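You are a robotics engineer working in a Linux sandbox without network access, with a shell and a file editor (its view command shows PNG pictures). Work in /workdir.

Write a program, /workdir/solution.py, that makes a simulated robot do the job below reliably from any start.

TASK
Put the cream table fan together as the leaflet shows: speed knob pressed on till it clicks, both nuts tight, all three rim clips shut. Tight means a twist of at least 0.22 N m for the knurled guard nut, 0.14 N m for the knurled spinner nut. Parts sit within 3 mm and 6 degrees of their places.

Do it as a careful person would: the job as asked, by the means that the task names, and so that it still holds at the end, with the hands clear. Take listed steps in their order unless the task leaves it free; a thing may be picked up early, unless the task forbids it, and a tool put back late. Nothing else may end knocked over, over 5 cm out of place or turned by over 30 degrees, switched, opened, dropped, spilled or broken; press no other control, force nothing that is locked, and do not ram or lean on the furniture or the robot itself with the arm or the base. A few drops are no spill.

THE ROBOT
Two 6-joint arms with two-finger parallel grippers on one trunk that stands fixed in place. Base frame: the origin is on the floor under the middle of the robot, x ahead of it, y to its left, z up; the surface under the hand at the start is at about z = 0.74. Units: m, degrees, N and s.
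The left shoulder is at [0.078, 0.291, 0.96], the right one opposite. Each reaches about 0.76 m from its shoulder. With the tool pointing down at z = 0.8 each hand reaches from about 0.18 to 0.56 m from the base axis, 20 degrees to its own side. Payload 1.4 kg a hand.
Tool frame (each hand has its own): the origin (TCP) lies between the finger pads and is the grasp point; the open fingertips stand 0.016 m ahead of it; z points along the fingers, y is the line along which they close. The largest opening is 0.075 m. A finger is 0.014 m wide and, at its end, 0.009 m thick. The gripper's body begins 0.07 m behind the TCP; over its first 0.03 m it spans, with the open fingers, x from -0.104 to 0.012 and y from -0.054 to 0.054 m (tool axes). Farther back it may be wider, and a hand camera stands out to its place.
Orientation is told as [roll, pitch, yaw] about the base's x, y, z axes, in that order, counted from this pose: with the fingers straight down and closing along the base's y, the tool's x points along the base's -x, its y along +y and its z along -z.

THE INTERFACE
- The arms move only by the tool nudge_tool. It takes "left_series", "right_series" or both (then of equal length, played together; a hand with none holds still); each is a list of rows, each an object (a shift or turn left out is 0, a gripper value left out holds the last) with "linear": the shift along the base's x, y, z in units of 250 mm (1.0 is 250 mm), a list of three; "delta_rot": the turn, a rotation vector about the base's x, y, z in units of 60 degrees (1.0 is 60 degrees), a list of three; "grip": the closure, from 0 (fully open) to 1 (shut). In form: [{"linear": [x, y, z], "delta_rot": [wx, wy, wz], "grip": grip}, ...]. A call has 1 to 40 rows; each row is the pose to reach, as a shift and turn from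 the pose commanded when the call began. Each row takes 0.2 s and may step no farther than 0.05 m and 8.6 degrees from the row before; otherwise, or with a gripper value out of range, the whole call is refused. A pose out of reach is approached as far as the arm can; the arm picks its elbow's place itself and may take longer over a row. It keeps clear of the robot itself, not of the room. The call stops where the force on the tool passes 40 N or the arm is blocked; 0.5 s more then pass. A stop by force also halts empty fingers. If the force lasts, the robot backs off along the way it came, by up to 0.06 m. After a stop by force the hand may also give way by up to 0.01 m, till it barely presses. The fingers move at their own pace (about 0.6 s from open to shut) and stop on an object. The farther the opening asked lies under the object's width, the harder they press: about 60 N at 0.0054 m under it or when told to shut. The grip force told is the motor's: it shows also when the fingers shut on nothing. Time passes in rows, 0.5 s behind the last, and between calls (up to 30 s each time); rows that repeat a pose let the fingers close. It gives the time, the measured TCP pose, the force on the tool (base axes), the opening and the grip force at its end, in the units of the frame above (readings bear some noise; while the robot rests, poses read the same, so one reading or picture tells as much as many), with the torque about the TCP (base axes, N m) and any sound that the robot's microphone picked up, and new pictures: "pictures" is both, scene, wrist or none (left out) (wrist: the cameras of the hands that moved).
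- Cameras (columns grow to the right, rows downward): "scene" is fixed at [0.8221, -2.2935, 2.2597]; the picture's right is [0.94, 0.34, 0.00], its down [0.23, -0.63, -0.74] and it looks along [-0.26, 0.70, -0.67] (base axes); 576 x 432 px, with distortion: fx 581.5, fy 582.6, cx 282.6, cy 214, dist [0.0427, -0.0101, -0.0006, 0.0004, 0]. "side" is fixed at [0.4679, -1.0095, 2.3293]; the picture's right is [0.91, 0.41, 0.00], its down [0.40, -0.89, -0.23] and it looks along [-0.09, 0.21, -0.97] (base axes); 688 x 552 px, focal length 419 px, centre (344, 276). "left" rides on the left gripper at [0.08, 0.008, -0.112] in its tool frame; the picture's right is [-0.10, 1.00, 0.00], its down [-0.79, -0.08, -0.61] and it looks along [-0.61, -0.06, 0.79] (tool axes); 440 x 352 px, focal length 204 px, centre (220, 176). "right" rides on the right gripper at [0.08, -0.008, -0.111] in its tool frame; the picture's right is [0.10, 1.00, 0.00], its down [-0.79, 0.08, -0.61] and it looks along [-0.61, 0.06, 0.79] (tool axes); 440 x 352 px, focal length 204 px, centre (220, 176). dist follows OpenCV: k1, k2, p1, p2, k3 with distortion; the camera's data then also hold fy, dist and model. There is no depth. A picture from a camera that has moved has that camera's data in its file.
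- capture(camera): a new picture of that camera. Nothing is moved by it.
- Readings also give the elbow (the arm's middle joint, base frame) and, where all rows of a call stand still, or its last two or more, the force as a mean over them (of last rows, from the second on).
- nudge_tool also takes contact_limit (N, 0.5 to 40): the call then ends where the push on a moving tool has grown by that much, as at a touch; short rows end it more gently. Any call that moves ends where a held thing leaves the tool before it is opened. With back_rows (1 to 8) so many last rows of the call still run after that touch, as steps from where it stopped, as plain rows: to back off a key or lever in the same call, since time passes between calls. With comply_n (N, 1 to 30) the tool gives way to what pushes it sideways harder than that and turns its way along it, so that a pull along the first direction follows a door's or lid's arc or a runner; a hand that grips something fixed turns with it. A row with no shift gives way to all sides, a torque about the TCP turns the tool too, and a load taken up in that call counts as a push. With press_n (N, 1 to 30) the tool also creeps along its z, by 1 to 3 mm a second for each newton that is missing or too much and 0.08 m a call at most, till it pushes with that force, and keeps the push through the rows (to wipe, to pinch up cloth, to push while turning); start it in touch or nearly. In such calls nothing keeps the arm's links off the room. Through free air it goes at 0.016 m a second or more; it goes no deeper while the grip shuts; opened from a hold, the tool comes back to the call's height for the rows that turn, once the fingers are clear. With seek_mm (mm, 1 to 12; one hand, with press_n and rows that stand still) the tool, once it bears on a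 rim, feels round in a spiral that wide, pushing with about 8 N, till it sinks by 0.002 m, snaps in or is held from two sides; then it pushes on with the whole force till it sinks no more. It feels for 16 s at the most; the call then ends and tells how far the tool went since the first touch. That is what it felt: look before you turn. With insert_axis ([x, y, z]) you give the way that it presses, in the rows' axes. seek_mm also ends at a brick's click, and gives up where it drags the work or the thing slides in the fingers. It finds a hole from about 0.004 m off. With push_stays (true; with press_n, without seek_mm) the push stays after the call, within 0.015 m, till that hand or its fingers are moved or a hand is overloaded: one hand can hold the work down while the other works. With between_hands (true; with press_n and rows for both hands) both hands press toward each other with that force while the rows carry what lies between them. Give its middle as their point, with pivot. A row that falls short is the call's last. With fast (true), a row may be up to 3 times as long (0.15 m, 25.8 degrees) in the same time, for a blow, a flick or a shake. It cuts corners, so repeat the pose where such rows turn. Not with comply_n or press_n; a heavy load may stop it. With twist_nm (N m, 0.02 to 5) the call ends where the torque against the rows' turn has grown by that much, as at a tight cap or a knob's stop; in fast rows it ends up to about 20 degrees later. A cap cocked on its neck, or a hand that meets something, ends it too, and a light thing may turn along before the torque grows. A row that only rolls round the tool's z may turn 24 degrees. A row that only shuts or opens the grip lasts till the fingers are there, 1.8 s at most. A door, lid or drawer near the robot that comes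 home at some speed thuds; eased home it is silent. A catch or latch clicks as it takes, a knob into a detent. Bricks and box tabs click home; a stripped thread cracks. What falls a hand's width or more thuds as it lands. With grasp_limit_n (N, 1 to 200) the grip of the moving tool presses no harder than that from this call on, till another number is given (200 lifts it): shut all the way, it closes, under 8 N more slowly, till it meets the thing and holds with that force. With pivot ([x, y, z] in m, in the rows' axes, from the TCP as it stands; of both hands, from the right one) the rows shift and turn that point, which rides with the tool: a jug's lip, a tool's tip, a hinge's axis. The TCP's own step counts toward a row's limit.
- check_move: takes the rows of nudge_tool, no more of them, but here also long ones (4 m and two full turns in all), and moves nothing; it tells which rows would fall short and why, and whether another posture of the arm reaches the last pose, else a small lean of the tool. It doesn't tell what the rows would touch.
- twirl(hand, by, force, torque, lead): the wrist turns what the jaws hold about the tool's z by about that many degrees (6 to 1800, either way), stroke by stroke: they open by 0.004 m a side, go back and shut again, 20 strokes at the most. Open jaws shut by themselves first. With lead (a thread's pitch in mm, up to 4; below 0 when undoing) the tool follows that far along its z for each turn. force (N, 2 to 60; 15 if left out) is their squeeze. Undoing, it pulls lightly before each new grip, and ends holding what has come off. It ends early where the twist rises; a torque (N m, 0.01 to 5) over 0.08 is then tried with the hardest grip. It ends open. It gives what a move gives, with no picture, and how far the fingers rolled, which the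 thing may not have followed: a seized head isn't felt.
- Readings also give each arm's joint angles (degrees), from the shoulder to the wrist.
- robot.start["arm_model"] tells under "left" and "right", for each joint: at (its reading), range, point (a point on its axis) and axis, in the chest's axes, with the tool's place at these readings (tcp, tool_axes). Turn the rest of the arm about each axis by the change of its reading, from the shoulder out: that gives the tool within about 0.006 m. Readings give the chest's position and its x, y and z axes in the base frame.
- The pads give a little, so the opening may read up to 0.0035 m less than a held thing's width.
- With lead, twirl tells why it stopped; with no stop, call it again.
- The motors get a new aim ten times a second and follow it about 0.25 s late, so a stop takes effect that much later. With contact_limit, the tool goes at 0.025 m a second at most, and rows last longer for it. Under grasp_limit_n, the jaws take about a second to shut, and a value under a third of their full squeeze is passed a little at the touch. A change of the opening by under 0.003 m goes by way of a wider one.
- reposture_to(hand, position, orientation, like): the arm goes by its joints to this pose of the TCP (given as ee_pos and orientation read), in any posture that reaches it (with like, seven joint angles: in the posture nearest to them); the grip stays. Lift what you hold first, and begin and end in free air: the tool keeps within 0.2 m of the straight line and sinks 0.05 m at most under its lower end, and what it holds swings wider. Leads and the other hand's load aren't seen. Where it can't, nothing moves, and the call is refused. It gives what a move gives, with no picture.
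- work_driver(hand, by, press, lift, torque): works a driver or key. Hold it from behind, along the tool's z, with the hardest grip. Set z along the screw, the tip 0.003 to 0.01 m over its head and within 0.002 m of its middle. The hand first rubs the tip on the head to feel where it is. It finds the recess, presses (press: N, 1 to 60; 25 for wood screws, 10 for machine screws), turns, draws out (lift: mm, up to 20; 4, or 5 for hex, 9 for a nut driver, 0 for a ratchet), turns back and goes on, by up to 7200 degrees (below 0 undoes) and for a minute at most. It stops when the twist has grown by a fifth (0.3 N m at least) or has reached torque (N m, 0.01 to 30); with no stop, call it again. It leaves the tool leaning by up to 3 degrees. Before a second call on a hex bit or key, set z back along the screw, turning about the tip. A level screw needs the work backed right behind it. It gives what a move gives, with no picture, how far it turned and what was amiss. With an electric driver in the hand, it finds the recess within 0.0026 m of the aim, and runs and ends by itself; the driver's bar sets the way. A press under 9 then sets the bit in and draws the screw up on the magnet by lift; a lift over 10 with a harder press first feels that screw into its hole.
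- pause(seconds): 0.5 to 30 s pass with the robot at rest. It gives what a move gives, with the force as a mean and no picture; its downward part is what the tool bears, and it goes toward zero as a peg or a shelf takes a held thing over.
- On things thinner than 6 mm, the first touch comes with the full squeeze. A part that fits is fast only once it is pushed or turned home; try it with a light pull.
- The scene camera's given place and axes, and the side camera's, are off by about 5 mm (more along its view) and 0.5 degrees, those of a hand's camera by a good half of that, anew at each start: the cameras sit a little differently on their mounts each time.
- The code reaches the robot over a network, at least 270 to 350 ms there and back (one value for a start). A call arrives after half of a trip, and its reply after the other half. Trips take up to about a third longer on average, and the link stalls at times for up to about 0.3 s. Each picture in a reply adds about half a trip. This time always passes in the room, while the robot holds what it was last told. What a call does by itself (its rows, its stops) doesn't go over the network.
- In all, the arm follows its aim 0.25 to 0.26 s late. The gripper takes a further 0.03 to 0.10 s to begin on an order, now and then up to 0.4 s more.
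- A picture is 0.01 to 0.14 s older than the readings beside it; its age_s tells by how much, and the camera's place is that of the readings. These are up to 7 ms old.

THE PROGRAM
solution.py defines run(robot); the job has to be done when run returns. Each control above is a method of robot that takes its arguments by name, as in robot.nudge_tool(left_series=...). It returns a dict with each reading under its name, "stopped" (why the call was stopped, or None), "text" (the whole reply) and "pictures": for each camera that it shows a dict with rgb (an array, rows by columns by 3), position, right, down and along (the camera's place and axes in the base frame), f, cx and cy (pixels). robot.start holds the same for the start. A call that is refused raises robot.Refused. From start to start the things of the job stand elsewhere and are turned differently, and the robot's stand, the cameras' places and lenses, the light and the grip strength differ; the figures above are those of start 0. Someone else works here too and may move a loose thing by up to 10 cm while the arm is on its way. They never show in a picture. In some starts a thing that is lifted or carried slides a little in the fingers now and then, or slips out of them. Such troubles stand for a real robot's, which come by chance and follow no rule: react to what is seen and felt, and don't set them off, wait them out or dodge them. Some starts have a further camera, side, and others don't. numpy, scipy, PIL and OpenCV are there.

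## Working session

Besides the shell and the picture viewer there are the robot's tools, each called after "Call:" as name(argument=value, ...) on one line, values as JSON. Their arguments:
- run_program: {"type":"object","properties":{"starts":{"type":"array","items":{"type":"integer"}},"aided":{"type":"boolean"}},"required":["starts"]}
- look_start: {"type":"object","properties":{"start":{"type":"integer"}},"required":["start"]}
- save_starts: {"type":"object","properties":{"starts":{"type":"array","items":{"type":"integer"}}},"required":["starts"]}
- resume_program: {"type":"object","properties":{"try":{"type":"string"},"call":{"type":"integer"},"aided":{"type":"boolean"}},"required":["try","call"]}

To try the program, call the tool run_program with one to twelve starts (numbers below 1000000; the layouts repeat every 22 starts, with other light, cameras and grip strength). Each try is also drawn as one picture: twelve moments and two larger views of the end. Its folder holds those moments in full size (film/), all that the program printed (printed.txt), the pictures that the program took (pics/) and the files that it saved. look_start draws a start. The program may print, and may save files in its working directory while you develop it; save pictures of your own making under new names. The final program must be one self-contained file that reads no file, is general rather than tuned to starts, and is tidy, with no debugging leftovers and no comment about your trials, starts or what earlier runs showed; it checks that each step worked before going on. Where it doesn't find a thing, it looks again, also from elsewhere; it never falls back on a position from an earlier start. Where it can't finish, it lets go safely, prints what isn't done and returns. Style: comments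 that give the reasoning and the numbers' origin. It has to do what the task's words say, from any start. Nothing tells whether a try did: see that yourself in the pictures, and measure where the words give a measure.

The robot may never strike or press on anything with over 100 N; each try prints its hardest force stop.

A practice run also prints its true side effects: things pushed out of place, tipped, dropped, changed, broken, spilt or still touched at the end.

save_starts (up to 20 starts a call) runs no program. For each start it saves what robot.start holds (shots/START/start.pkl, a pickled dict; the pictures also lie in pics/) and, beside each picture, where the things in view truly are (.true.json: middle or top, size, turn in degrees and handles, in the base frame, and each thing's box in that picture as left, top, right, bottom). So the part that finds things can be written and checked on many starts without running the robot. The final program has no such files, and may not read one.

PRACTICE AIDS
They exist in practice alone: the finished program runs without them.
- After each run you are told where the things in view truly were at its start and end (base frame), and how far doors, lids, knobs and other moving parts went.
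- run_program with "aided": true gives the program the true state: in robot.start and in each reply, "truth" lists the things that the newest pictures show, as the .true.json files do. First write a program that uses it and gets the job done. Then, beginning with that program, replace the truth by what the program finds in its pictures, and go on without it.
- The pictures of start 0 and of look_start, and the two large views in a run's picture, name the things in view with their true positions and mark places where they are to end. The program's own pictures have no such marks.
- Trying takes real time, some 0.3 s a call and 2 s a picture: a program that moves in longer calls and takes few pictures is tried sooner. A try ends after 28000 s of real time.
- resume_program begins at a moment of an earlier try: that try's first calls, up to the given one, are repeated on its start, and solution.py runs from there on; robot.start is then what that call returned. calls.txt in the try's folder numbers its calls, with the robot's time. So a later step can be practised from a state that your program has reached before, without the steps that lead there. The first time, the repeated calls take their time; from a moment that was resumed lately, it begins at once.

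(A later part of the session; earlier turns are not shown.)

```bash
cd /workdir; cat src/d_fit.py src/d_tint.py src/e_shapes.py
```

```text
# ---------------------------------------------------------------- fitting shapes to pictures

def circle(radius, z, centre=(0.0, 0.0)):
    count = 72 if radius > 0.03 else 36
    return heading(np.arange(count) * 360 / count) * radius + [*centre, z]


def lathe(*profile, centre=(0.0, 0.0)):
    return np.concatenate([circle(radius, z, centre) for radius, z in profile])


def block(x, y, z):
    return np.array([[a, b, c] for a in x for b in y for c in z])


def hull_of(pixels):
    """Indices of the convex outline, in the order in which (dy, -dx) points outward."""
    return cv2.convexHull(pixels.astype(np.float32), clockwise=False, returnPoints=False)[:, 0]


def inside(outline, pixels, grow):
    """Which pixels lie in a convex outline that is grown by so many pixels."""
    sides = unit(np.roll(outline, -1, 0) - outline)
    normals = np.c_[sides[:, 1], -sides[:, 0]]
    return (pixels @ normals.T - (outline * normals).sum(1)).max(1) < grow


def hand_solids(tool_pose, width):
    """Convex pieces of a hand: each finger in two parts, the body and the motor."""
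    finger = FINGER_POINTS + [0, width / 2, 0]
    parts = [piece * [1, side, 1] for side in (1, -1)
             for piece in (finger[finger[:, 2] > -0.045], finger[finger[:, 2] < -0.035])]
    parts += [block((-0.104, 0.012), (-0.054, 0.054), (-0.056, -0.09)),
              lathe((0.03, -0.09), (0.03, -0.2), centre=(-0.044, 0))]
    return [tool_pose[0] + part @ tool_pose[1].T for part in parts]


def gripper_mask(view, grow):
    """Pixels that the camera's own gripper covers."""
    mask = np.zeros(view.rgb.shape[:2], np.uint8)
    for solid in hand_solids(view.tool(), view.width):
        cv2.fillConvexPoly(mask, cv2.convexHull(view.project(solid).round().astype(np.int32)), 1)
    return cv2.dilate(mask, np.ones((2 * grow + 1,) * 2, np.uint8)) > 0


class Shape:
    """What a thing shows to a camera, in its own frame (z up from its foot).

    solids: convex clouds of points; the outline of their union counts.
    marks:  convex clouds that stand out from the solids by their colour.
    rings:  flat closed curves, each with what to expect of the brightness: +1 brighter inside,
            -1 darker inside, 0 either, WIRE a thin bright line."""

    def __init__(self, solids=(), marks=(), rings=()):
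        self.solids, self.marks, self.rings = list(solids), list(marks), list(rings)

    def contour(self, view, pose, covers):
        """Visible contour points (own frame), their outward normals in the picture, and their kinds."""
        place = lambda points: pose[0] + points @ pose[1].T

        def outline(points):
            pixels = view.project(points)
            return pixels[hull_of(pixels)], norm(points.mean(0) - view.p)

        in_front = lambda points: ((points - view.p) @ view.R[:, 2]).min() > 0.03
        blinds = [outline(c) for c in covers if in_front(c)]
        own = [outline(place(s)) for s in self.solids]
        found = [np.zeros((0, 6))]
        items = [(s, 0) for s in self.solids + self.marks] + self.rings
        for k, (points, kind) in enumerate(items):
            if not in_front(place(points)):
                continue
            pixels = view.project(place(points))
            order = hull_of(pixels)
            order = np.r_[order, order[0]]
            length = np.r_[0, np.cumsum(norm(np.diff(pixels[order], axis=0)))]
            at = np.arange(0.5, length[-1], max(1.5, length[-1] / 150))
            walk = lambda values, s: np.stack([np.interp(s % length[-1], length, c) for c in values[order].T], 1)
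            local = walk(points, at)
            world = place(local)
            where, tangent = view.project(world), unit(walk(pixels, at + 1) - walk(pixels, at - 1))
            keep = ((where > 4) & (where < np.array(view.rgb.shape[1::-1]) - 5)).all(1)
            keep[keep] = ~view.covered()[where[keep, 1].astype(int), where[keep, 0].astype(int)]
            for shade, depth in blinds:
                keep &= ~(inside(shade, where, 1) & (norm(world - view.p) > depth - 0.01))
            for j, (shade, depth) in enumerate(own):
                if k < len(own) and j != k:
                    keep &= ~inside(shade, where, 1)
                elif len(own) <= k < len(own) + len(self.marks):
                    keep &= ~(inside(shade, where, 1) & (norm(place(points).mean(0) - view.p) > depth + 0.004))
            found.append(np.c_[local, tangent[:, 1], -tangent[:, 0], np.full(len(at), kind)][keep])
        found = np.concatenate(found)
        return found[:, :3], found[:, 3:5], found[:, 5]


WIRE = 2


def find_edges(view, pixels, normals, kinds, reach):
    """How far along each normal the best edge lies (pixels), and how strong it is."""
    steps = np.arange(-reach - 2, reach + 2.01, 0.5)
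    spots = pixels[:, None] + steps[:, None] * normals[:, None]
    along = normals[:, None, ::-1] * [1, -1]
    profile = sum(cv2.remap(view.levels(), (spots + s * along).astype(np.float32), None, cv2.INTER_CUBIC,
                            borderMode=cv2.BORDER_REPLICATE) for s in (-0.7, 0, 0.7)) / 3
    slope = profile[:, 4:-2] - profile[:, 2:-4]
    light = profile.mean(2)
    ridge = light[:, 3:-3] - (light[:, :-6] + light[:, 6:]) / 2
    kinds = kinds[:, None]
    # A change of hue counts double: cream and the bench may be equally bright.
    mean = slope.mean(2)
    strength = np.sqrt(mean ** 2 + 4 * slope.var(2))
    strength = np.where(kinds == 0, strength, np.where(kinds == WIRE, ridge, strength * (kinds * mean < 0)))
    steps = steps[3:-3]
    peak = (strength[:, 1:-1] >= strength[:, :-2]) & (strength[:, 1:-1] > strength[:, 2:])
    worth = peak * np.sqrt(np.maximum(strength[:, 1:-1], 0)) * np.exp(-0.5 * (steps[1:-1] / reach) ** 2)
    row, best = np.arange(len(pixels)), worth.argmax(1) + 1
    a, b, c = (strength[row, best + d] for d in (-1, 0, 1))
    offset = steps[best] + 0.5 * np.clip((a - c) / np.minimum(2 * (a - 2 * b + c), -1e-6), -0.5, 0.5)
    return offset, b * (worth.max(1) > 0)


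class Fit:
    """A pose found by fit(), with the share of the visible contour that the pictures bear out."""

    def __init__(self, pose, support):
        self.pose, self.support = pose, support


EDGE = 6.0      # grey levels per pixel from which a change is an edge, not grain


def fit(shape, views, guess, doubt, reaches, covers=(), axes=np.eye(3), pivot=None):
    """Move a shape from a guessed pose till its contours lie on the edges in the views.

    doubt: how far the guess may be off along the three axes (m) and about them (degrees), at a pivot.
    reaches: how far (pixels) edges are sought, round by round."""
    p, R = guess
    to_pivot = np.eye(6)
    if pivot is not None:
        to_pivot[3:, :3] = np.cross(np.eye(3), pivot - p)
    axes = to_pivot @ np.kron(np.eye(2), axes)
    # Glare swells or shrinks a whole outline by half a pixel; each view gets a term for that.
    pull = np.eye(6 + len(views)) / 0.5 ** 2
    pull[:6, :6] = axes / np.maximum(np.r_[doubt[:3], np.radians(doubt[3:])], 1e-6) ** 2 @ axes.T
    for reach in reaches:
        slopes, offsets, strengths, owners = [], [], [], []
        for k, view in enumerate(views):
            local, normals, kinds = shape.contour(view, (p, R), list(covers) + view.others)
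            if len(local) < 6:
                continue
            lever = local @ R.T
            offset, strength = find_edges(view, view.project(p + lever), normals, kinds, reach)
            seen = (p + lever - view.p) @ view.R
            by_shift = np.c_[normals, -(normals * seen[:, :2]).sum(1) / seen[:, 2]] * (view.f / seen[:, 2:]) @ view.R.T
            slopes.append(np.c_[by_shift, np.cross(lever, by_shift), kinds != WIRE])
            offsets.append(offset)
            strengths.append(strength)
            owners.append(np.full(len(local), k))
        if not slopes:
            return Fit(guess, 0.0)
        slopes, offsets, strengths, owners = map(np.concatenate, (slopes, offsets, strengths, owners))
        J = np.c_[slopes[:, :6], slopes[:, 6:] * (owners[:, None] == np.arange(len(views)))]
        away = np.r_[p - guess[0], rotvec(R @ guess[1].T), np.zeros(len(views))]
        step = np.zeros(J.shape[1])
        for tolerance in np.geomspace(reach, reach / 4, 4):
            # Neighbouring contour points err together, so each counts as good to a pixel only.
            weight = np.clip(strengths / (2 * EDGE), 0, 1) ** 2 / (1 + ((offsets - J @ step) / tolerance) ** 2) ** 2
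            step = np.linalg.solve(J.T @ (J * weight[:, None]) + pull, J.T @ (weight * offsets) - pull @ away)
        p, R = p + step[:3], turn(step[3:6]) @ R
    good = (np.abs(offsets - J @ step) < 0.8) & (strengths > EDGE)
    return Fit((p, R), good.sum() / max(len(good), 30))     # a scrap of contour proves nothing


# ---------------------------------------------------------------- finding things by their colour

BLUE, LIGHT = np.eye(2)


def tint_at(views, points, mix, covers=()):
    """A mix of blueness and brightness at a table of points: the median over the views, NaN where none sees.

    Glare, and whatever stands higher or lower than the points, falls elsewhere in each view and drops out."""
    seen = []
    for view in views:
        logs = np.log(view.levels() + 12)       # as logarithms, to which the exposure only adds
        image = (mix[0] * (logs[..., 2] - logs[..., 0]) + mix[1] * logs.mean(2)).astype(np.float32)
        image[view.covered()] = np.nan
        for solid in list(covers) + view.others:
            if ((solid - view.p) @ view.R[:, 2]).min() > 0.03:
                cv2.fillConvexPoly(image, cv2.convexHull(view.project(solid).round().astype(np.int32)), np.nan)
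        pixels = np.clip(view.project(points), -9, 9999).astype(np.float32)
        seen.append(cv2.remap(image, pixels, None, cv2.INTER_LINEAR, borderValue=np.nan))
    seen = np.sort(seen, 0)
    count = np.isfinite(seen).sum(0, keepdims=True)
    return (np.take_along_axis(seen, (count - 1) // 2, 0) + np.take_along_axis(seen, count // 2, 0))[0] / 2


def summit(places, marks):
    """The middle of the highest peak in a series of marks; None where there is no peak."""
    best = marks.argmax()
    if marks[best] <= max(np.median(marks), marks[0], marks[-1], 0):
        return None
    weight = np.maximum(marks - (marks[best] + np.median(marks)) / 2, 0) * (np.abs(places - places[best]) < 7)
    return float(weight @ places / weight.sum())


class Sign:
    """Level patches at one height of a thing that stand out from their surroundings by a tint."""

    CELL = 0.0025   # of the map in which they are sought: about a pixel at the distance of the bench

    def __init__(self, height, mix, patches, holes=(), limit=2.0):
        self.height, self.mix, self.patches, self.holes = height, mix, patches, holes
        self.limit = limit      # to the contrast that counts: else anything gaudy would outdo a pale part

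    def stencil(self, yaw):
        """Masks of the patches, and of them together with a band round them."""
        size = max(norm(patch[:, :2]).max() for patch in self.patches)
        band = int(np.clip(0.7 * size, 0.01, 0.02) / self.CELL)
        half = int(size / self.CELL) + band + 1
        inner = np.zeros((2 * half + 1,) * 2, np.uint8)
        for value, clouds in ((1, self.patches), (0, self.holes)):
            for cloud in clouds:
                cells = (cloud @ spin(yaw).T)[:, 1::-1] / self.CELL + half
                cv2.fillConvexPoly(inner, cv2.convexHull(cells.round().astype(np.int32)), value)
        window = cv2.dilate(inner, cv2.getStructuringElement(cv2.MORPH_ELLIPSE, (2 * band + 1,) * 2))
        return inner.astype(np.float32), window.astype(np.float32)

    def search(self, views, yaws, allowed):
        """The likeliest places on the bench, best first: likeness (up to 1) and pose of each."""
        x, y = np.meshgrid(np.arange(0.1, 0.95, self.CELL), np.arange(-0.6, 0.6, self.CELL), indexing="ij")
        feet = np.stack([x, y, np.full_like(x, TABLE)], -1)
        image = tint_at(views, feet + self.height * UP, self.mix)
        known = np.isfinite(image).astype(np.float32)
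        image = self.limit * np.tanh(np.nan_to_num(image - np.nanmedian(image)) / self.limit)
        total = lambda values, mask: cv2.filter2D(values, -1, mask, borderType=cv2.BORDER_CONSTANT)
        best, best_yaw = np.zeros(x.shape), np.zeros(x.shape)
        for yaw in yaws:
            # The correlation between the stencil and the map, over the cells that were seen.
            inner, window = self.stencil(yaw)
            count = total(known, window) + 1e-3
            share, mean = total(known, inner) / count, total(image, window) / count
            spread = total(image ** 2, window) / count - mean ** 2 + 0.05 ** 2     # a faint likeness is none
            likeness = (total(image, inner) / count - share * mean) / np.sqrt(np.maximum(share * (1 - share) * spread, 1e-6))
            likeness *= count > 0.7 * window.sum()
            best_yaw[likeness > best] = yaw
            best = np.maximum(best, likeness)
        peaks = (best == cv2.dilate(best, np.ones((11, 11)))) & (best > 0.3)
        peaks[peaks] = allowed(feet[peaks])
        return [(best[peaks][k], (feet[peaks][k], spin(best_yaw[peaks][k]))) for k in np.argsort(-best[peaks])]


# ---------------------------------------------------------------- the fan and its parts
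# Sizes in m, measured in close pictures of the hands' cameras. Each thing has its origin in the
# middle of its foot; the fan has it under the shaft, with x along the hinge and the nose at -y.

STEM = np.array([0.0, -0.0976, 0.023])      # foot of the knob's stem
STEM_TOP = 0.033
FACE = 0.1495                               # the motor's face
PIN = 0.027                                 # a pin stands so far to either side on the face, along x
BOSS_TOP = 0.163                            # thread of the guard nut
COLLAR_TOP = 0.1675                         # the propeller rests here
SHAFT_TOP = 0.2025                          # thread of the spinner nut
BLADE = np.array([[17, -8, 3], [50, -35, 5], [63, -32, 7], [74, -16, 10], [76.5, -1, 12.5], [74, 21, 15.5],
                  [66, 37, 18.5], [49.5, 45.5, 23], [20, 7, 22]]) / 1000
CLIP_TURNS = (90.0, 210.0, 330.0)           # the first clip goes to the fan's back
CAP = lathe((0.0247, 0.0437), (0.0247, 0.054), (0.022, 0.0565))    # on the front guard
HINGE = np.array([0.0955, 0.0, 0.006])      # of a clip that lies along x
CLIP_ANGLES = np.array([0.0, 28, 40, 55, 70, 85, 100, 110])     # from under 25 degrees a clip snaps shut


class Thing:
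    """A part: how it looks, what room it takes and where it is."""

    def __init__(self, name, shape, sign, bodies, radius, height, period=None, turn_in=None, extra=()):
        self.name, self.shape, self.sign, self.bodies = name, shape, sign, bodies
        self.radius, self.height = radius, height
        self.period = period    # degrees after which it looks the same; None for a round thing
        self.turn_in = turn_in  # tells the turn of a thing whose outline does not
        self.pose = None
        self.strayed = False    # it is no longer at its pose
        self.holder = None      # the arm that holds it
        self.in_hand = self.as_gripped = None   # its pose in that tool's frame: now, and when gripped or after a slide
        self.on_fan = None      # its pose in the fan's frame, once it has been put there
        self.outline = np.concatenate([cloud[::1 + len(cloud) // 30] for cloud in shape.solids + shape.marks + list(extra)])
        self.span = norm(self.outline[:, :2]).max() + 0.005

    @property
    def p(self):
        return self.pose[0]

    @property
    def yaw(self):
        return float(bearing(self.pose[1][:, 0]))

    @property
    def tilt(self):
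        return float(np.degrees(np.arccos(min(self.pose[1][2, 2], 1))))

    def at(self, local):
        return self.pose[0] + np.asarray(local) @ self.pose[1].T

    def distance(self, points, bodies=None):
        local = (points - self.pose[0]) @ self.pose[1]
        # Far from the thing, its distance need not be exact.
        found = np.maximum(norm(local[..., :2]) - self.span, local[..., 2] - self.height)
        near = found < 0.12
        found[near] = np.min([body(local[near]) for body in bodies or self.bodies], 0)
        return found

    def covers(self):
        return [self.at(solid) for solid in self.shape.solids]


def make_fan():
    base = np.r_[lathe((0.0626, 0.001), (0.0626, 0.013), (0.0606, 0.0226)),
                 lathe((0.0344, 0.001), (0.0344, 0.013), (0.0322, 0.0226), centre=(0, -0.0876))]
    motor = lathe((0.035, 0.072), (0.041, 0.088), (0.041, 0.143), (0.0385, FACE))
    yoke = [block((s * 0.0425, s * 0.0485), (-0.0118, 0.0118), (0.0226, 0.117)) for s in (1, -1)]
    hinge = [lathe((0.0096, s * 0.0485), (0.0096, s * 0.0563))[:, [2, 0, 1]] + [0, 0, 0.1043] for s in (1, -1)]
    shape = Shape([base, motor, lathe((0.0036, COLLAR_TOP), (0.0036, SHAFT_TOP))] + yoke,
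                  hinge + [lathe((0.0145, FACE), (0.0145, BOSS_TOP)),
                           lathe((0.003, STEM[2]), (0.003, STEM_TOP), centre=STEM[:2])],
                  [(circle(0.0385, FACE), 1)])
    bodies = [tube(0, 0.063, 0, 0.023), tube(0, 0.049, 0, 0.023, (0, -0.044)), tube(0, 0.035, 0, 0.023, (0, -0.088)),
              tube(0, 0.003, 0, STEM_TOP, STEM[:2]), tube(0, 0.041, 0.07, FACE), tube(0, 0.015, 0.1, BOSS_TOP),
              tube(0, 0.004, 0.1, SHAFT_TOP), box([0, 0, 0.06], [0.057, 0.012, 0.057])]
    sign = Sign(0.02, 0.6 * LIGHT - BLUE, [base], limit=0.3)
    return Thing("fan", shape, sign, bodies, 0.063, SHAFT_TOP, 360)


def make_knob():
    shape = Shape([lathe((0.0133, 0.0008), (0.0133, 0.0165), (0.0122, 0.018))], rings=[(circle(0.0122, 0.018), 0)])
    return Thing("speed knob", shape, Sign(0.014, BLUE, shape.solids), [tube(0, 0.0133, 0, 0.018)], 0.0133, 0.018)


def pin_holes_turn(views, pose, turns, covers):
    """By which of the turns the rear guard lies off a pose: its two pin holes are darker than the plate round them."""
    spots = np.r_[circle(0.0012, 0.0015, (PIN, 0))[::6], circle(0.005, 0.0015, (PIN, 0))[::6]]
    points = pose[0] + spots @ inverse(pose[1] @ spin(np.r_[turns, turns + 180]))
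    light = np.array([tint_at([view], points, LIGHT, covers) for view in views])
    dark = np.clip(np.nan_to_num(light[..., 6:].mean(2) - light[..., :6].mean(2)), -0.2, 0.2)
    return summit(turns, dark.reshape(-1, len(turns)).sum(0))


def make_rear_guard():
    pin_holes = [(circle(0.0024, 0.0015, (x, 0)), -1) for x in (PIN, -PIN)]
    shape = Shape(marks=[lathe((0.0899, 0.0315), (0.0899, 0.033))],
                  rings=[(circle(0.0364, 0.0015), 1), (circle(0.0147, 0.0015), -1), (circle(0.0847, 0.032), -1),
                         (circle(0.0599, 0.0024), WIRE), (circle(0.0768, 0.0116), WIRE)] + pin_holes)
    bodies = [tube(0, 0.066, 0, 0.004), tube(0.066, 0.08, 0.002, 0.014), tube(0.08, 0.09, 0.012, 0.034)]
    sign = Sign(0.0015, LIGHT, [circle(0.0364, 0)], holes=[circle(0.0147, 0)])
    return Thing("rear guard", shape, sign, bodies, 0.09, 0.034, 180, pin_holes_turn, [circle(0.06, 0), circle(0.077, 0.01)])


def make_guard_nut():
    shape = Shape([lathe((0.0221, 0), (0.0221, 0.0148))], rings=[(circle(0.0156, 0.0148), 0)])
    return Thing("guard nut", shape, Sign(0.012, -LIGHT, shape.solids), [tube(0, 0.0222, 0, 0.015)], 0.0222, 0.015)


def make_propeller():
    shape = Shape([lathe((0.0198, 0), (0.0198, 0.0255))] + [BLADE @ spin(a).T for a in (0, 120, 240)],
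                  rings=[(circle(0.0198, 0.0255), 0), (circle(0.0037, 0.0255), -1)])
    # A blade is steep at the hub and flattens outward: two slabs stand for it.
    slabs = [box(spin(a) @ [x, y, 0.013], half, spin(a) @ about([1, 0, 0], slope)) for a in (0, 120, 240)
             for x, y, half, slope in ((0.028, 0, [0.01, 0.018, 0.001], 35), (0.057, 0.004, [0.02, 0.04, 0.002], 13))]
    return Thing("propeller", shape, Sign(0.015, BLUE, shape.solids), [tube(0, 0.02, 0, 0.0255)] + slabs, 0.077, 0.0255, 120)


def make_spinner():
    shape = Shape([lathe((0.015, 0.0016), (0.0158, 0.0139), (0.0121, 0.019))], rings=[(circle(0.0121, 0.019), 0)])
    sign = Sign(0.015, LIGHT - 0.5 * BLUE, [circle(0.015, 0)], limit=0.3)
    return Thing("spinner nut", shape, sign, [tube(0, 0.0152, 0, 0.019)], 0.0152, 0.019)


def tab_marks(views, pose, bearings, angles, covers):
    """Blue pixels less other pixels that a clip's tab would cover, for each bearing on the guard and each angle.

    At an angle of 0 the tab hangs down from its hinge, shut."""
    across, along = np.meshgrid(np.linspace(-0.0075, 0.0075, 7), np.linspace(-0.019, 0.001, 8))
    tab = np.c_[0 * across.ravel(), across.ravel(), along.ravel()]
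    frames = pose[1] @ spin(bearings)[:, None]
    R = frames @ about([0, -1, 0], np.asarray(angles, float))
    points = (pose[0] + frames @ HINGE)[:, :, None] + tab @ inverse(R)
    covers = list(covers) + [pose[0] + CAP @ pose[1].T]      # the cap is as blue as the tabs
    marks = np.zeros(R.shape[:2])
    for view in views:
        # The bench and the wires have a blueness of -0.1 to 0.1, the tabs of 0.3 (in glare) to 0.8.
        blue = np.clip((tint_at([view], points.reshape(-1, len(tab), 3), BLUE, covers) - 0.24) / 0.1, -1, 1)
        sight = points.mean(2) - view.p
        area = 0.017 * (0.022 * np.abs((unit(sight) * R[..., 0]).sum(-1)) + 0.002) * (view.f / norm(sight)) ** 2
        marks += area * np.nan_to_num(blue).mean(1).reshape(marks.shape)
    return marks


def tabs_turn(views, pose, turns, covers):
    """By which of the turns the front guard lies off a pose: its clips are blue, whether open or shut."""
    marks = [tab_marks(views, pose, turns + clip, CLIP_ANGLES, covers).max(1) for clip in CLIP_TURNS]
    return summit(turns, np.maximum(marks, 0).sum(0))


def make_front_guard():
    shape = Shape(marks=[CAP, lathe((0.0927, 0.0008), (0.0927, 0.0062))],
                  rings=[(circle(0.058, 0.0388), WIRE), (circle(0.0772, 0.0279), WIRE)])
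    dome = [(0.0935, 0.007), (0.087, 0.019), (0.079, 0.029), (0.068, 0.035), (0.055, 0.041), (0.036, 0.044), (0.025, 0.0565)]
    clips = [box(spin(a) @ [0.106, 0, 0.008], [0.013, 0.009, 0.007], spin(a)) for a in CLIP_TURNS]
    sign = Sign(0.0565, BLUE, [circle(0.0235, 0)])
    tab_ends = [block([0.115], (-0.009, 0.009), (0.004, 0.014)) @ spin(a).T for a in CLIP_TURNS]
    return Thing("front guard", shape, sign, [tube(0, r, 0, z) for r, z in dome] + clips, 0.0935, 0.0565, 120, tabs_turn, tab_ends)
```

```bash
cd /workdir; cat src/f_plan.py src/g_find.py
```

```text
# ---------------------------------------------------------------- finding free ways

CHEST = box([0.0, 0.0, 0.86], [0.16, 0.45, 0.05])   # the plate that the shoulders stand on
GAP = 0.015                                         # least room on free ways: the soft arm cuts corners by a centimetre
NEIGHBOURS = unit(np.delete(np.transpose(grid(*[(-1.0, 0.0, 1.0)] * 3)), 13, 0))


class Cell(Body):
    """The robot among the things on the bench."""

    def __init__(self, robot):
        self.fan, self.knob, self.rear, self.nut = make_fan(), make_knob(), make_rear_guard(), make_guard_nut()
        self.propeller, self.spinner, self.front = make_propeller(), make_spinner(), make_front_guard()
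        # The large ones first: where they stand, the small ones need not be sought.
        self.things = [self.fan, self.front, self.propeller, self.rear, self.nut, self.knob, self.spinner]
        super().__init__(robot)
        self.area = None        # outline of a part of the bench that is sure to be free for the parts
        self.clutter = None     # tree of points on whatever else stands about
        self.mounts = {}        # camera's place on each hand, as it is read
        self.random = np.random.default_rng(0)
        for arm in self.arms:
            view = View(arm, robot.start["pictures"][arm.name], self.other(arm))
            self.mounts[arm.name] = relative(view.read_tool, view.read)

    def take(self, reply):
        super().take(reply)
        for thing in self.things:
            if thing.holder:
                thing.pose = compose(thing.holder.pose(), thing.in_hand)
        return reply

    def held(self, arm):
        return next((thing for thing in self.things if thing.holder is arm), None)

    def load(self, arm):
        """Points of what a hand holds, in its tool's frame."""
        thing = self.held(arm)
        return np.zeros((0, 3)) if thing is None else thing.in_hand[0] + thing.outline @ thing.in_hand[1].T

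    def other_arm(self, arm):
        """Distance function of the other arm, with a centimetre to spare for the roughness of its balls."""
        other = self.other(arm)
        centres, radii = arm_balls(other, other.joints(), other.width)
        few = np.r_[:FINGER_COUNT:7, FINGER_COUNT:len(radii)]
        centres, radii = centres[few], np.maximum(radii[few], 0.008) + 0.01
        return lambda points: (cdist(points.reshape(-1, 3), centres) - radii).min(1).reshape(points.shape[:-1])

    def obstacles(self, arm, but=()):
        """Distance functions of the bench, the trunk, the other arm and the things."""
        # A thing whose place is not known may stand anywhere on the bench.
        top = TABLE + max([0.0] + [thing.height for thing in self.things if thing.pose is None])
        found = [lambda points: points[..., 2] - top, CHEST, self.other_arm(arm)]
        found += [t.distance for t in self.things if t.pose is not None and t.holder is not arm and t not in but]
        if self.clutter is not None:
            found.append(lambda points: np.minimum(self.clutter.query(points, distance_upper_bound=0.1)[0], 0.1) - 0.012)
        return found

    def room(self, arm, q, margin):
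        """Least distance between all else and the arm with its load, at true joint angles q; -1 out of reach."""
        fine = arm.margin(q) > margin
        gap = np.full(fine.shape, -1.0)
        if fine.any():
            centres, radii = arm_balls(arm, q[fine], arm.width)
            p, R = arm.forward(q[fine])[:2]
            load = self.load(arm)
            gap[fine] = clearance(self.obstacles(arm), np.concatenate([centres, p[:, None] + load @ inverse(R)], 1),
                                  np.r_[radii, np.zeros(len(load))])
            if len(load):       # what is carried tilts by 35 degrees at most, and stays over the bench
                spot, axes = compose((p, R), self.held(arm).in_hand)
                gap[fine] -= (axes[:, 2, 2] < 0.82) | ~inside(self.area, spot[:, :2], 0.0)
        return gap

    def escape(self, arm, q, room, gap):
        """The shortest straight move of the tool that gains room up to a gap, and loses none on the way."""
        here = room(q[None])[0]
        if here >= gap:
            return q[None]
        p, R = arm.forward(q)[:2]
        ways, lengths = np.r_[[-R[:, 2], unit(UP - R[:, 2])], NEIGHBOURS], np.arange(0.008, 0.081, 0.008)
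        paths = arm.solve(p + ways[:, None] * lengths[:, None], R)
        rooms = room(paths)
        marks = np.minimum(rooms, gap) - 0.05 * lengths + 0.001 * ways[:, 2:]
        marks[np.minimum.accumulate(rooms, 1) < here - 0.0005] = -1
        way, end = np.unravel_index(marks.argmax(), marks.shape)
        return np.r_[q[None], paths[way, :end + 1]] if marks[way, end] > here else q[None]

    def waypoints(self, arm, start, goal, count):
        """Random joint angles round the straight way: half of them anywhere, half with the tool above that way."""
        q = start + self.random.uniform(0, 1, (count, 1)) * (goal - start)
        noise = self.random.uniform(0.2, 1, (count, 1)) * self.random.normal(size=(count, 6))
        p, R = arm.forward(q)[:2]
        above = arm.solve(p + 0.09 * noise[:, :3] + self.random.uniform(0, 0.2, (count, 1)) * UP, turn(0.3 * noise[:, 3:]) @ R)
        return np.where(np.isfinite(above) & (np.arange(count) % 2 == 0)[:, None], above, q + 0.6 * noise)

    def connect(self, arm, start, goal, room, gap, rounds):
        """A path that keeps a gap, found by growing trees from both ends till they see each other; or None."""
        def leg(a, b):
            return np.linspace(a, b, 3 + int(np.abs(b - a).max() / 0.025))

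        def free(a, b):
            return all((room(leg(a, b)[part]) > gap).all() for part in (slice(2, None, 5), slice(None)))

        def pruned(chain):
            """The chain without the waypoints that are not needed, and with the others drawn in."""
            kept = [0]
            while kept[-1] < len(chain) - 1:
                kept.append(next((k for k in range(len(chain) - 1, kept[-1] + 1, -1) if free(chain[kept[-1]], chain[k])), kept[-1] + 1))
            chain = [chain[k] for k in kept]
            for share in (0.5, 0.3, 0.15):
                for k in range(1, len(chain) - 1):
                    nearer = chain[k] + share * ((chain[k - 1] + chain[k + 1]) / 2 - chain[k])
                    if free(chain[k - 1], nearer) and free(nearer, chain[k + 1]):
                        chain[k] = nearer
            return chain

        def apart(chains, q):
            weights = [1, 1, 1, 0.5, 0.4, 0.3]      # the joints near the shoulder move the hand most
            return cdist(np.array([chain[-1] for chain in chains]) * weights, q * weights)

        if free(start, goal):
            return leg(start, goal)
        trees = [[start]], [[goal]]                 # each branch is the chain of joint angles from its root
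        for k in range(rounds):
            tree, facing = trees[k % 2], trees[1 - k % 2]
            targets = self.waypoints(arm, start, goal, 20)
            roots = [tree[i] for i in apart(tree, targets).argmin(0)]
            ends = np.array([root[-1] for root in roots])
            steps = (targets - ends) / np.abs(targets - ends).max(1, keepdims=True)
            shoots = ends[:, None] + steps[:, None] * np.arange(0.025, 0.4, 0.025)[:, None]
            lengths = np.cumprod(room(shoots) > gap + 0.001, 1).sum(1)
            fresh = [root + [shoot[n - 2]] for root, shoot, n in zip(roots, shoots, lengths) if n > 1]
            tree += fresh
            if not fresh:
                continue
            distances = apart(facing, np.array([chain[-1] for chain in fresh]))
            for j in np.argsort(distances.min(0))[:5]:
                partner = facing[distances[:, j].argmin()]
                if free(fresh[j][-1], partner[-1]):
                    chain = pruned(fresh[j] + partner[::-1])[::1 - 2 * (k % 2)]
                    return np.concatenate([leg(a, b) for a, b in zip(chain, chain[1:])])
        return None

    def route(self, arm, goal):
        """Joint angles out into the free, through it (with a wide berth where there is room) and in to a goal; or None."""
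        start = arm.joints()
        room = lambda q: self.room(arm, q, min(3.0, arm.margin(start) - 0.5))
        if room(goal[None])[0] < 0:
            return None
        for gap, rounds in ((0.035, 10), (GAP, 120)):
            first, last = self.escape(arm, start, room, gap), self.escape(arm, goal, room, gap)[::-1]
            least = min(gap, *room(np.array([first[-1], last[0]])))
            if least > gap - GAP:
                middle = self.connect(arm, first[-1], last[0], room, least - 0.002, rounds)
                if middle is not None:
                    return [first, middle, last]
        return None

    def go(self, arm, pose):
        """Go to a pose on a free path, if there is one; returns whether there was."""
        pieces = self.route(arm, arm.solve(*pose))
        for piece, step in zip(pieces or [], (0.02, 0.035, 0.02)):
            stopped = len(piece) > 1 and self.follow(arm, piece[1:], step=step)["stopped"]
            if stopped:
                raise Trouble(f"the {arm.name} hand was {stopped}")
        return pieces is not None

    def travel(self, arm, pose):
        if not self.go(arm, pose):
            raise Trouble(f"the {arm.name} hand finds no free way to {np.round(pose[0], 3)}")

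    def send(self, arm, pose, width):
        """Send an empty hand to work at a pose, with its fingers so far open and the other hand out of the way."""
        self.park(self.other(arm))
        if abs(arm.width - width) > 0.002:
            self.grip(arm, width, 30)
        self.travel(arm, pose)

    def park(self, arm):
        """Take a hand out of the way: high, beside its shoulder."""
        rest = np.array([0.26, 0.38 * arm.side, 1.03]), tool(15 * arm.side, 8)
        if norm(arm.pose()[0] - rest[0]) > 0.03:
            self.travel(arm, rest)

    def facing(self, arm, point):
        return float(bearing(point - arm.shoulder))

    def camera(self, arm, p, R):
        """Where the camera is when the tool is at p, R."""
        eye, axes = self.mounts[arm.name]
        return p + apply(R, eye + arm.errors[6:9]), R @ axes

    def watch(self, arm, target, liking, distances=(0.16, 0.2, 0.25, 0.31), through=()):
        """Bring a hand to where its camera has a point in plain sight; returns whether there was such a place.

        liking: gives marks to the directions in which the camera would look.
        through: things that do not count as blocking the sight."""
        azimuth, lean, distance, roll = grid(self.facing(arm, target) + np.arange(-75, 76, 12.5),
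                                             np.arange(-10, 71, 8.0), distances, [-25.0, 0.0, 25.0])
        R = tool(azimuth, lean, roll)
        eye, axes = self.camera(arm, np.zeros(3), R)
        sight = axes @ unit([0, -0.38, 1])      # the part of the picture that the gripper leaves free
        p = target - distance[:, None] * sight - eye
        q = arm.solve(p, R)
        good = self.room(arm, q, 8.0) > GAP + 0.005
        # The other arm goes on working, and needs room for that.
        good[good] = clearance([self.other_arm(arm)], *arm_balls(arm, q[good], arm.width)) > 0.04
        ray = target - sight[good, None] * (distance[good, None] * np.linspace(0.2, 0.85, 12))[..., None]
        good[good] = clearance(self.obstacles(arm, through)[2:], ray, 0.0) > 0.003
        marks = liking(sight) - 4 * distance - 0.002 * np.abs(roll) - 0.05 * norm(np.nan_to_num(q) - arm.joints())
        return any(self.go(arm, (p[k], R[k])) for k in [k for k in np.argsort(-marks) if good[k]][:3])


# ---------------------------------------------------------------- keeping track of the things

# The right hand's poses for a look round (the left one's are mirrored): bearing and distance from the
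# shoulder, height, and the tool's azimuth from that bearing, its lean and its roll. They clear the
# finished fan, and swing every joint widely, which is what tells the joints' errors apart.
SURVEY = [(25, 0.24, 1.01, 0, 3, 0), (40, 0.27, 1.02, 0, 6, 70), (12, 0.27, 1.02, 0, 6, -70), (8, 0.35, 1.02, 0, 15, 0),
          (8, 0.42, 1.03, 10, 28, 55), (28, 0.46, 1.03, -10, 30, -50), (35, 0.39, 1.03, 0, 20, 0),
          (38, 0.36, 1.03, 40, 25, 0), (25, 0.37, 1.03, -45, 25, 0), (25, 0.27, 1.03, 0, 35, 0),
          (22, 0.48, 1.04, 0, 40, 0), (18, 0.33, 1.03, 30, 22, -80), (25, 0.31, 1.03, -30, 22, 80)]
# Support of a fit. In plain sight a shape gets 0.7 and more on its thing, and mostly under 0.5 on anything else.
PLAIN, SURE = 0.7, 0.52
NEAR, FAR = (4, 3, 2, 1.5), (10, 8, 6, 4, 3, 2, 1.5)    # reaches of a fit


def steep(sight):
    return -2 * sight[:, 2]


class Finder(Cell):
    """Finds the things, and finds them again."""

    def __init__(self, robot):
        super().__init__(robot)
        rear = self.rear.shape
        self.head = Shape(marks=[m + FACE * UP for m in rear.marks] + [lathe((0.0036, 0.172), (0.0036, SHAFT_TOP))],
                          rings=[(ring + FACE * UP, kind) for ring, kind in rear.rings])

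    def covers(self, *but):
        return [solid for t in self.things if t.pose is not None and t not in but for solid in t.covers()]

    def survey(self, swerve=0.0):
        """Pictures of the bench from both hands; the swerve (degrees) varies their places."""
        views = []
        for arm in self.arms:
            self.park(self.other(arm))
            for way, distance, height, azimuth, lean, roll in SURVEY:
                way = -arm.side * (way + swerve)
                p = np.r_[(arm.shoulder + distance * heading(way))[:2], height]
                if self.go(arm, (p, tool(way - arm.side * azimuth, lean, -arm.side * roll))):
                    views.append(self.look(arm))
        self.park(self.right)
        return views

    def take_stock(self):
        """Calibrate the arms and find the fan and its parts, looking round again while any is missing."""
        views = []
        for swerve in (0.0, -10.0, 10.0):
            latest = self.survey(swerve)
            views = views[-len(latest):] + latest
            try:
                points = calibrate(self.arms, views, 1)
            except Trouble:
                continue
            # The floor's many spots tell what is level, and the things' feet how high the bench is.
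            floor = fit_plane(points[points[:, 2] < 0.2], np.geomspace(0.1, 0.01, 8))
            shift, R = level(self.arms, views, floor, None)
            points = points @ R.T + shift
            for thing in self.things:
                thing.pose = None
            if all([self.locate(thing, latest, rise=0.006) for thing in self.things]):
                break
        missing = [thing.name for thing in self.things if thing.pose is None]
        if missing:
            raise Trouble("not found: " + ", ".join(missing))
        shift, R = level(self.arms, views, fit_plane(np.array([t.p for t in self.things]), [0.003, 0.002], 0.02), TABLE)
        points = points @ R.T + shift
        for thing in self.things:
            thing.pose = np.r_[(R @ thing.p + shift)[:2], TABLE], thing.pose[1]
            self.refit(thing, latest, [0.002, 0.002, 0, 0, 0, 2], NEAR[2:])
        corners = np.concatenate([circle(t.radius, 0, t.p[:2]) for t in self.things] + [self.fan.at(circle(0.03, 0, STEM[:2]))])[:, :2]
        self.area = corners[hull_of(corners)]
        # Spots above the bench that belong to none of the things are clutter, unless they lie alone.
        keep = (points[:, 2] > TABLE + 0.008) & (points[:, 2] < 1.2) & (norm(points[:, :2]) < 1.2) & (points[:, 0] > 0.17)
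        points = points[keep & (np.min([thing.distance(points) for thing in self.things], 0) > 0.02)]
        if len(points) > 3:
            self.clutter = cKDTree(points[cKDTree(points).query(points, 3)[0][:, 2] < 0.03])

    def place(self, thing, pose):
        """Note where a thing is, and so where all is that rides with it."""
        thing.pose, thing.strayed = pose, False
        if thing.holder:
            thing.in_hand = relative(thing.holder.pose(), pose)
        if thing.on_fan:
            thing.on_fan = relative(self.fan.pose, pose)
        for part in self.things:
            if thing is self.fan and part.on_fan:
                part.pose = compose(pose, part.on_fan)

    def match(self, thing, views, guess, doubt, reaches, axes=np.eye(3), pivot=None):
        """Fit a thing's shape, without noting the result."""
        doubt = np.array(doubt, float) * [1, 1, 1, 1, 1, bool(thing.period)]
        return fit(thing.shape, views, guess, doubt, reaches, self.covers(thing), axes, pivot)

    def track_clips(self, views, doubt):
        """Correct the front guard's turn, which only its clips show, by up to so many degrees."""
        turned = tabs_turn(views, self.front.pose, np.arange(-doubt, doubt + 0.1), self.blue_covers())
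        self.place(self.front, (self.front.p, self.front.pose[1] @ spin(turned or 0.0)))

    def blue_covers(self):
        """What is blue near the front guard's clips, and must not be taken for them."""
        parts = [part for part in (self.propeller, self.knob) if part.pose is not None]
        return [part.at(lathe((part.radius, 0), (part.radius, part.height))) for part in parts]

    def refit(self, thing, views, doubt, reaches=NEAR):
        """Correct a thing's pose from pictures; returns whether they show it there."""
        found = self.match(thing, views, thing.pose, doubt, reaches)
        if found.support > SURE:
            self.place(thing, found.pose)
        return found.support > SURE

    def locate(self, thing, views, rise=0.001, near=None):
        """Seek a thing on the bench by its colour, and test the likeliest places by its outline.

        rise: doubt about the bench's height; near: a point from which it cannot be far."""
        others = [t for t in self.things if t is not thing and t.pose is not None and not (t.strayed or t.on_fan)]

        def allowed(feet):
            free = np.min([np.ones(len(feet))] + [t.distance(feet + 0.008 * UP) for t in others], 0) > 0.6 * thing.radius
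            return free if near is None else free & (norm((feet - near)[:, :2]) < 0.2)

        yaws = np.arange(0, thing.period, 10.0) if thing.period and not thing.turn_in else [0.0]
        best = Fit(None, SURE + 0.1)
        for _, guess in thing.sign.search(views, yaws, allowed)[:8]:
            doubt = [0.006, 0.006, rise, 0, 0, 5 * (len(yaws) > 1)]
            found = fit(thing.shape, views, guess, doubt, (7, 5, 4, 3, 2, 1.5), self.covers(thing))
            best = max(best, found, key=lambda f: f.support)
            if best.support > PLAIN:
                break
        turned = None if best.pose is None else 0.0
        if best.pose is not None and thing.turn_in:
            turned = thing.turn_in(views, best.pose, np.arange(-8.0, thing.period + 8), self.covers(thing))
        if turned is not None:
            self.place(thing, (best.pose[0], best.pose[1] @ spin(turned)))
        return turned is not None

    def find_again(self, thing):
        """Look for a thing round its last place, and failing that all over the bench."""
        last, views = thing.p, []
        for arm in self.arms:
            self.park(self.other(arm))
            for side in (1, -1):
                across = side * heading(self.facing(arm, last) + 90)
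                if self.watch(arm, last, lambda sight: steep(sight) + sight @ across, (0.25, 0.31), [thing]):
                    views.append(self.look(arm))
        self.park(self.right)
        if not (views and self.locate(thing, views, near=last)) and not self.locate(thing, views + self.survey()):
            raise Trouble(f"the {thing.name} is not to be seen")

    def confirm(self, thing, views, doubt=0.004):
        """Make sure from close by that a loose thing is still where it was, and correct its pose."""
        if not self.refit(thing, views, [doubt, doubt, 0.001, 0, 0, 3], FAR[1:]):
            thing.strayed = True
            raise Trouble(f"the {thing.name} is not where it was")
        if thing is self.front:
            self.track_clips(views, 10)

    def track_fan(self, views):
        """Correct the fan's pose: pushes shift it by millimetres. The rear guard, once on, shows best where it is.

        The two arms disagree by a millimetre or two. The first view has the say, and the others are matched up
        to it, so that they tell truly where a part is beside the fan."""
        guess = np.r_[self.fan.p[:2], TABLE], self.fan.pose[1]
        shape = self.head if self.rear.on_fan else self.fan.shape
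        covers = self.covers(self.fan, self.rear)
        found = fit(shape, views, guess, [0.002, 0.002, 0.001, 0, 0, 1], NEAR, covers)
        if found.support < PLAIN:
            wide = fit(shape, views, guess, [0.006, 0.006, 0.001, 0, 0, 3], FAR, covers)
            found = wide if wide.support > found.support + 0.05 else found
        if len(views) > 1:
            found = fit(shape, views[:1], found.pose, [0.001, 0.001, 0.0005, 0, 0, 0.4], NEAR[1:], covers)
            for view in views[1:]:
                view.match_up(fit(shape, [view], found.pose, [0.0015] * 3 + [0.3] * 3, NEAR[1:], covers).pose, found.pose)
            found.support = fit(shape, views, found.pose, np.zeros(6), NEAR[-1:], covers).support
        # The wires of a guard in front hide much, and are not modelled: less support has to do.
        if found.support < SURE - 0.12:
            self.fan.strayed = True
            raise Trouble("the fan is not where it was")
        self.place(self.fan, found.pose)

    def track_load(self, arm, views):
        """Correct the pose of what a hand holds. It can slide between the pads, and turn about their axis."""
        part = self.held(arm)
        pads, axes = arm.pose()
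        doubt = np.array([0.002, 0.0007, 0.002, 1, 2, 1] if part is not self.rear else [0.002, 0.001, 0.002, 2, 2, 2])
        if not part.period:     # turning about its own axis would change nothing that is seen
            axes = np.c_[np.cross(axes[:, 1], part.pose[1][:, 2]), axes[:, 1], part.pose[1][:, 2]]
        # Each fit begins where the part was gripped. A camera tells distance badly, and errors would add up.
        guess = compose(arm.pose(), part.as_gripped)
        found = self.match(part, views, guess, doubt, NEAR, axes, pads)
        slid = found
        for slide in 3.5 * doubt * np.r_[np.zeros((1, 6)), np.eye(6), -np.eye(6)]:
            if slid.support < PLAIN:
                swing = turn(axes @ np.radians(slide[3:]))
                start = pads + axes @ slide[:3] + swing @ (guess[0] - pads), swing @ guess[1]
                slid = max(slid, self.match(part, views, start, 3 * doubt, FAR, axes, pads), key=lambda f: f.support)
        if slid.support > found.support + 0.07:
            found, part.as_gripped = slid, relative(arm.pose(), slid.pose)
        if found.support < SURE - 0.07:
            raise Trouble(f"the {part.name} has shifted in the fingers")
        self.place(part, found.pose)
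```

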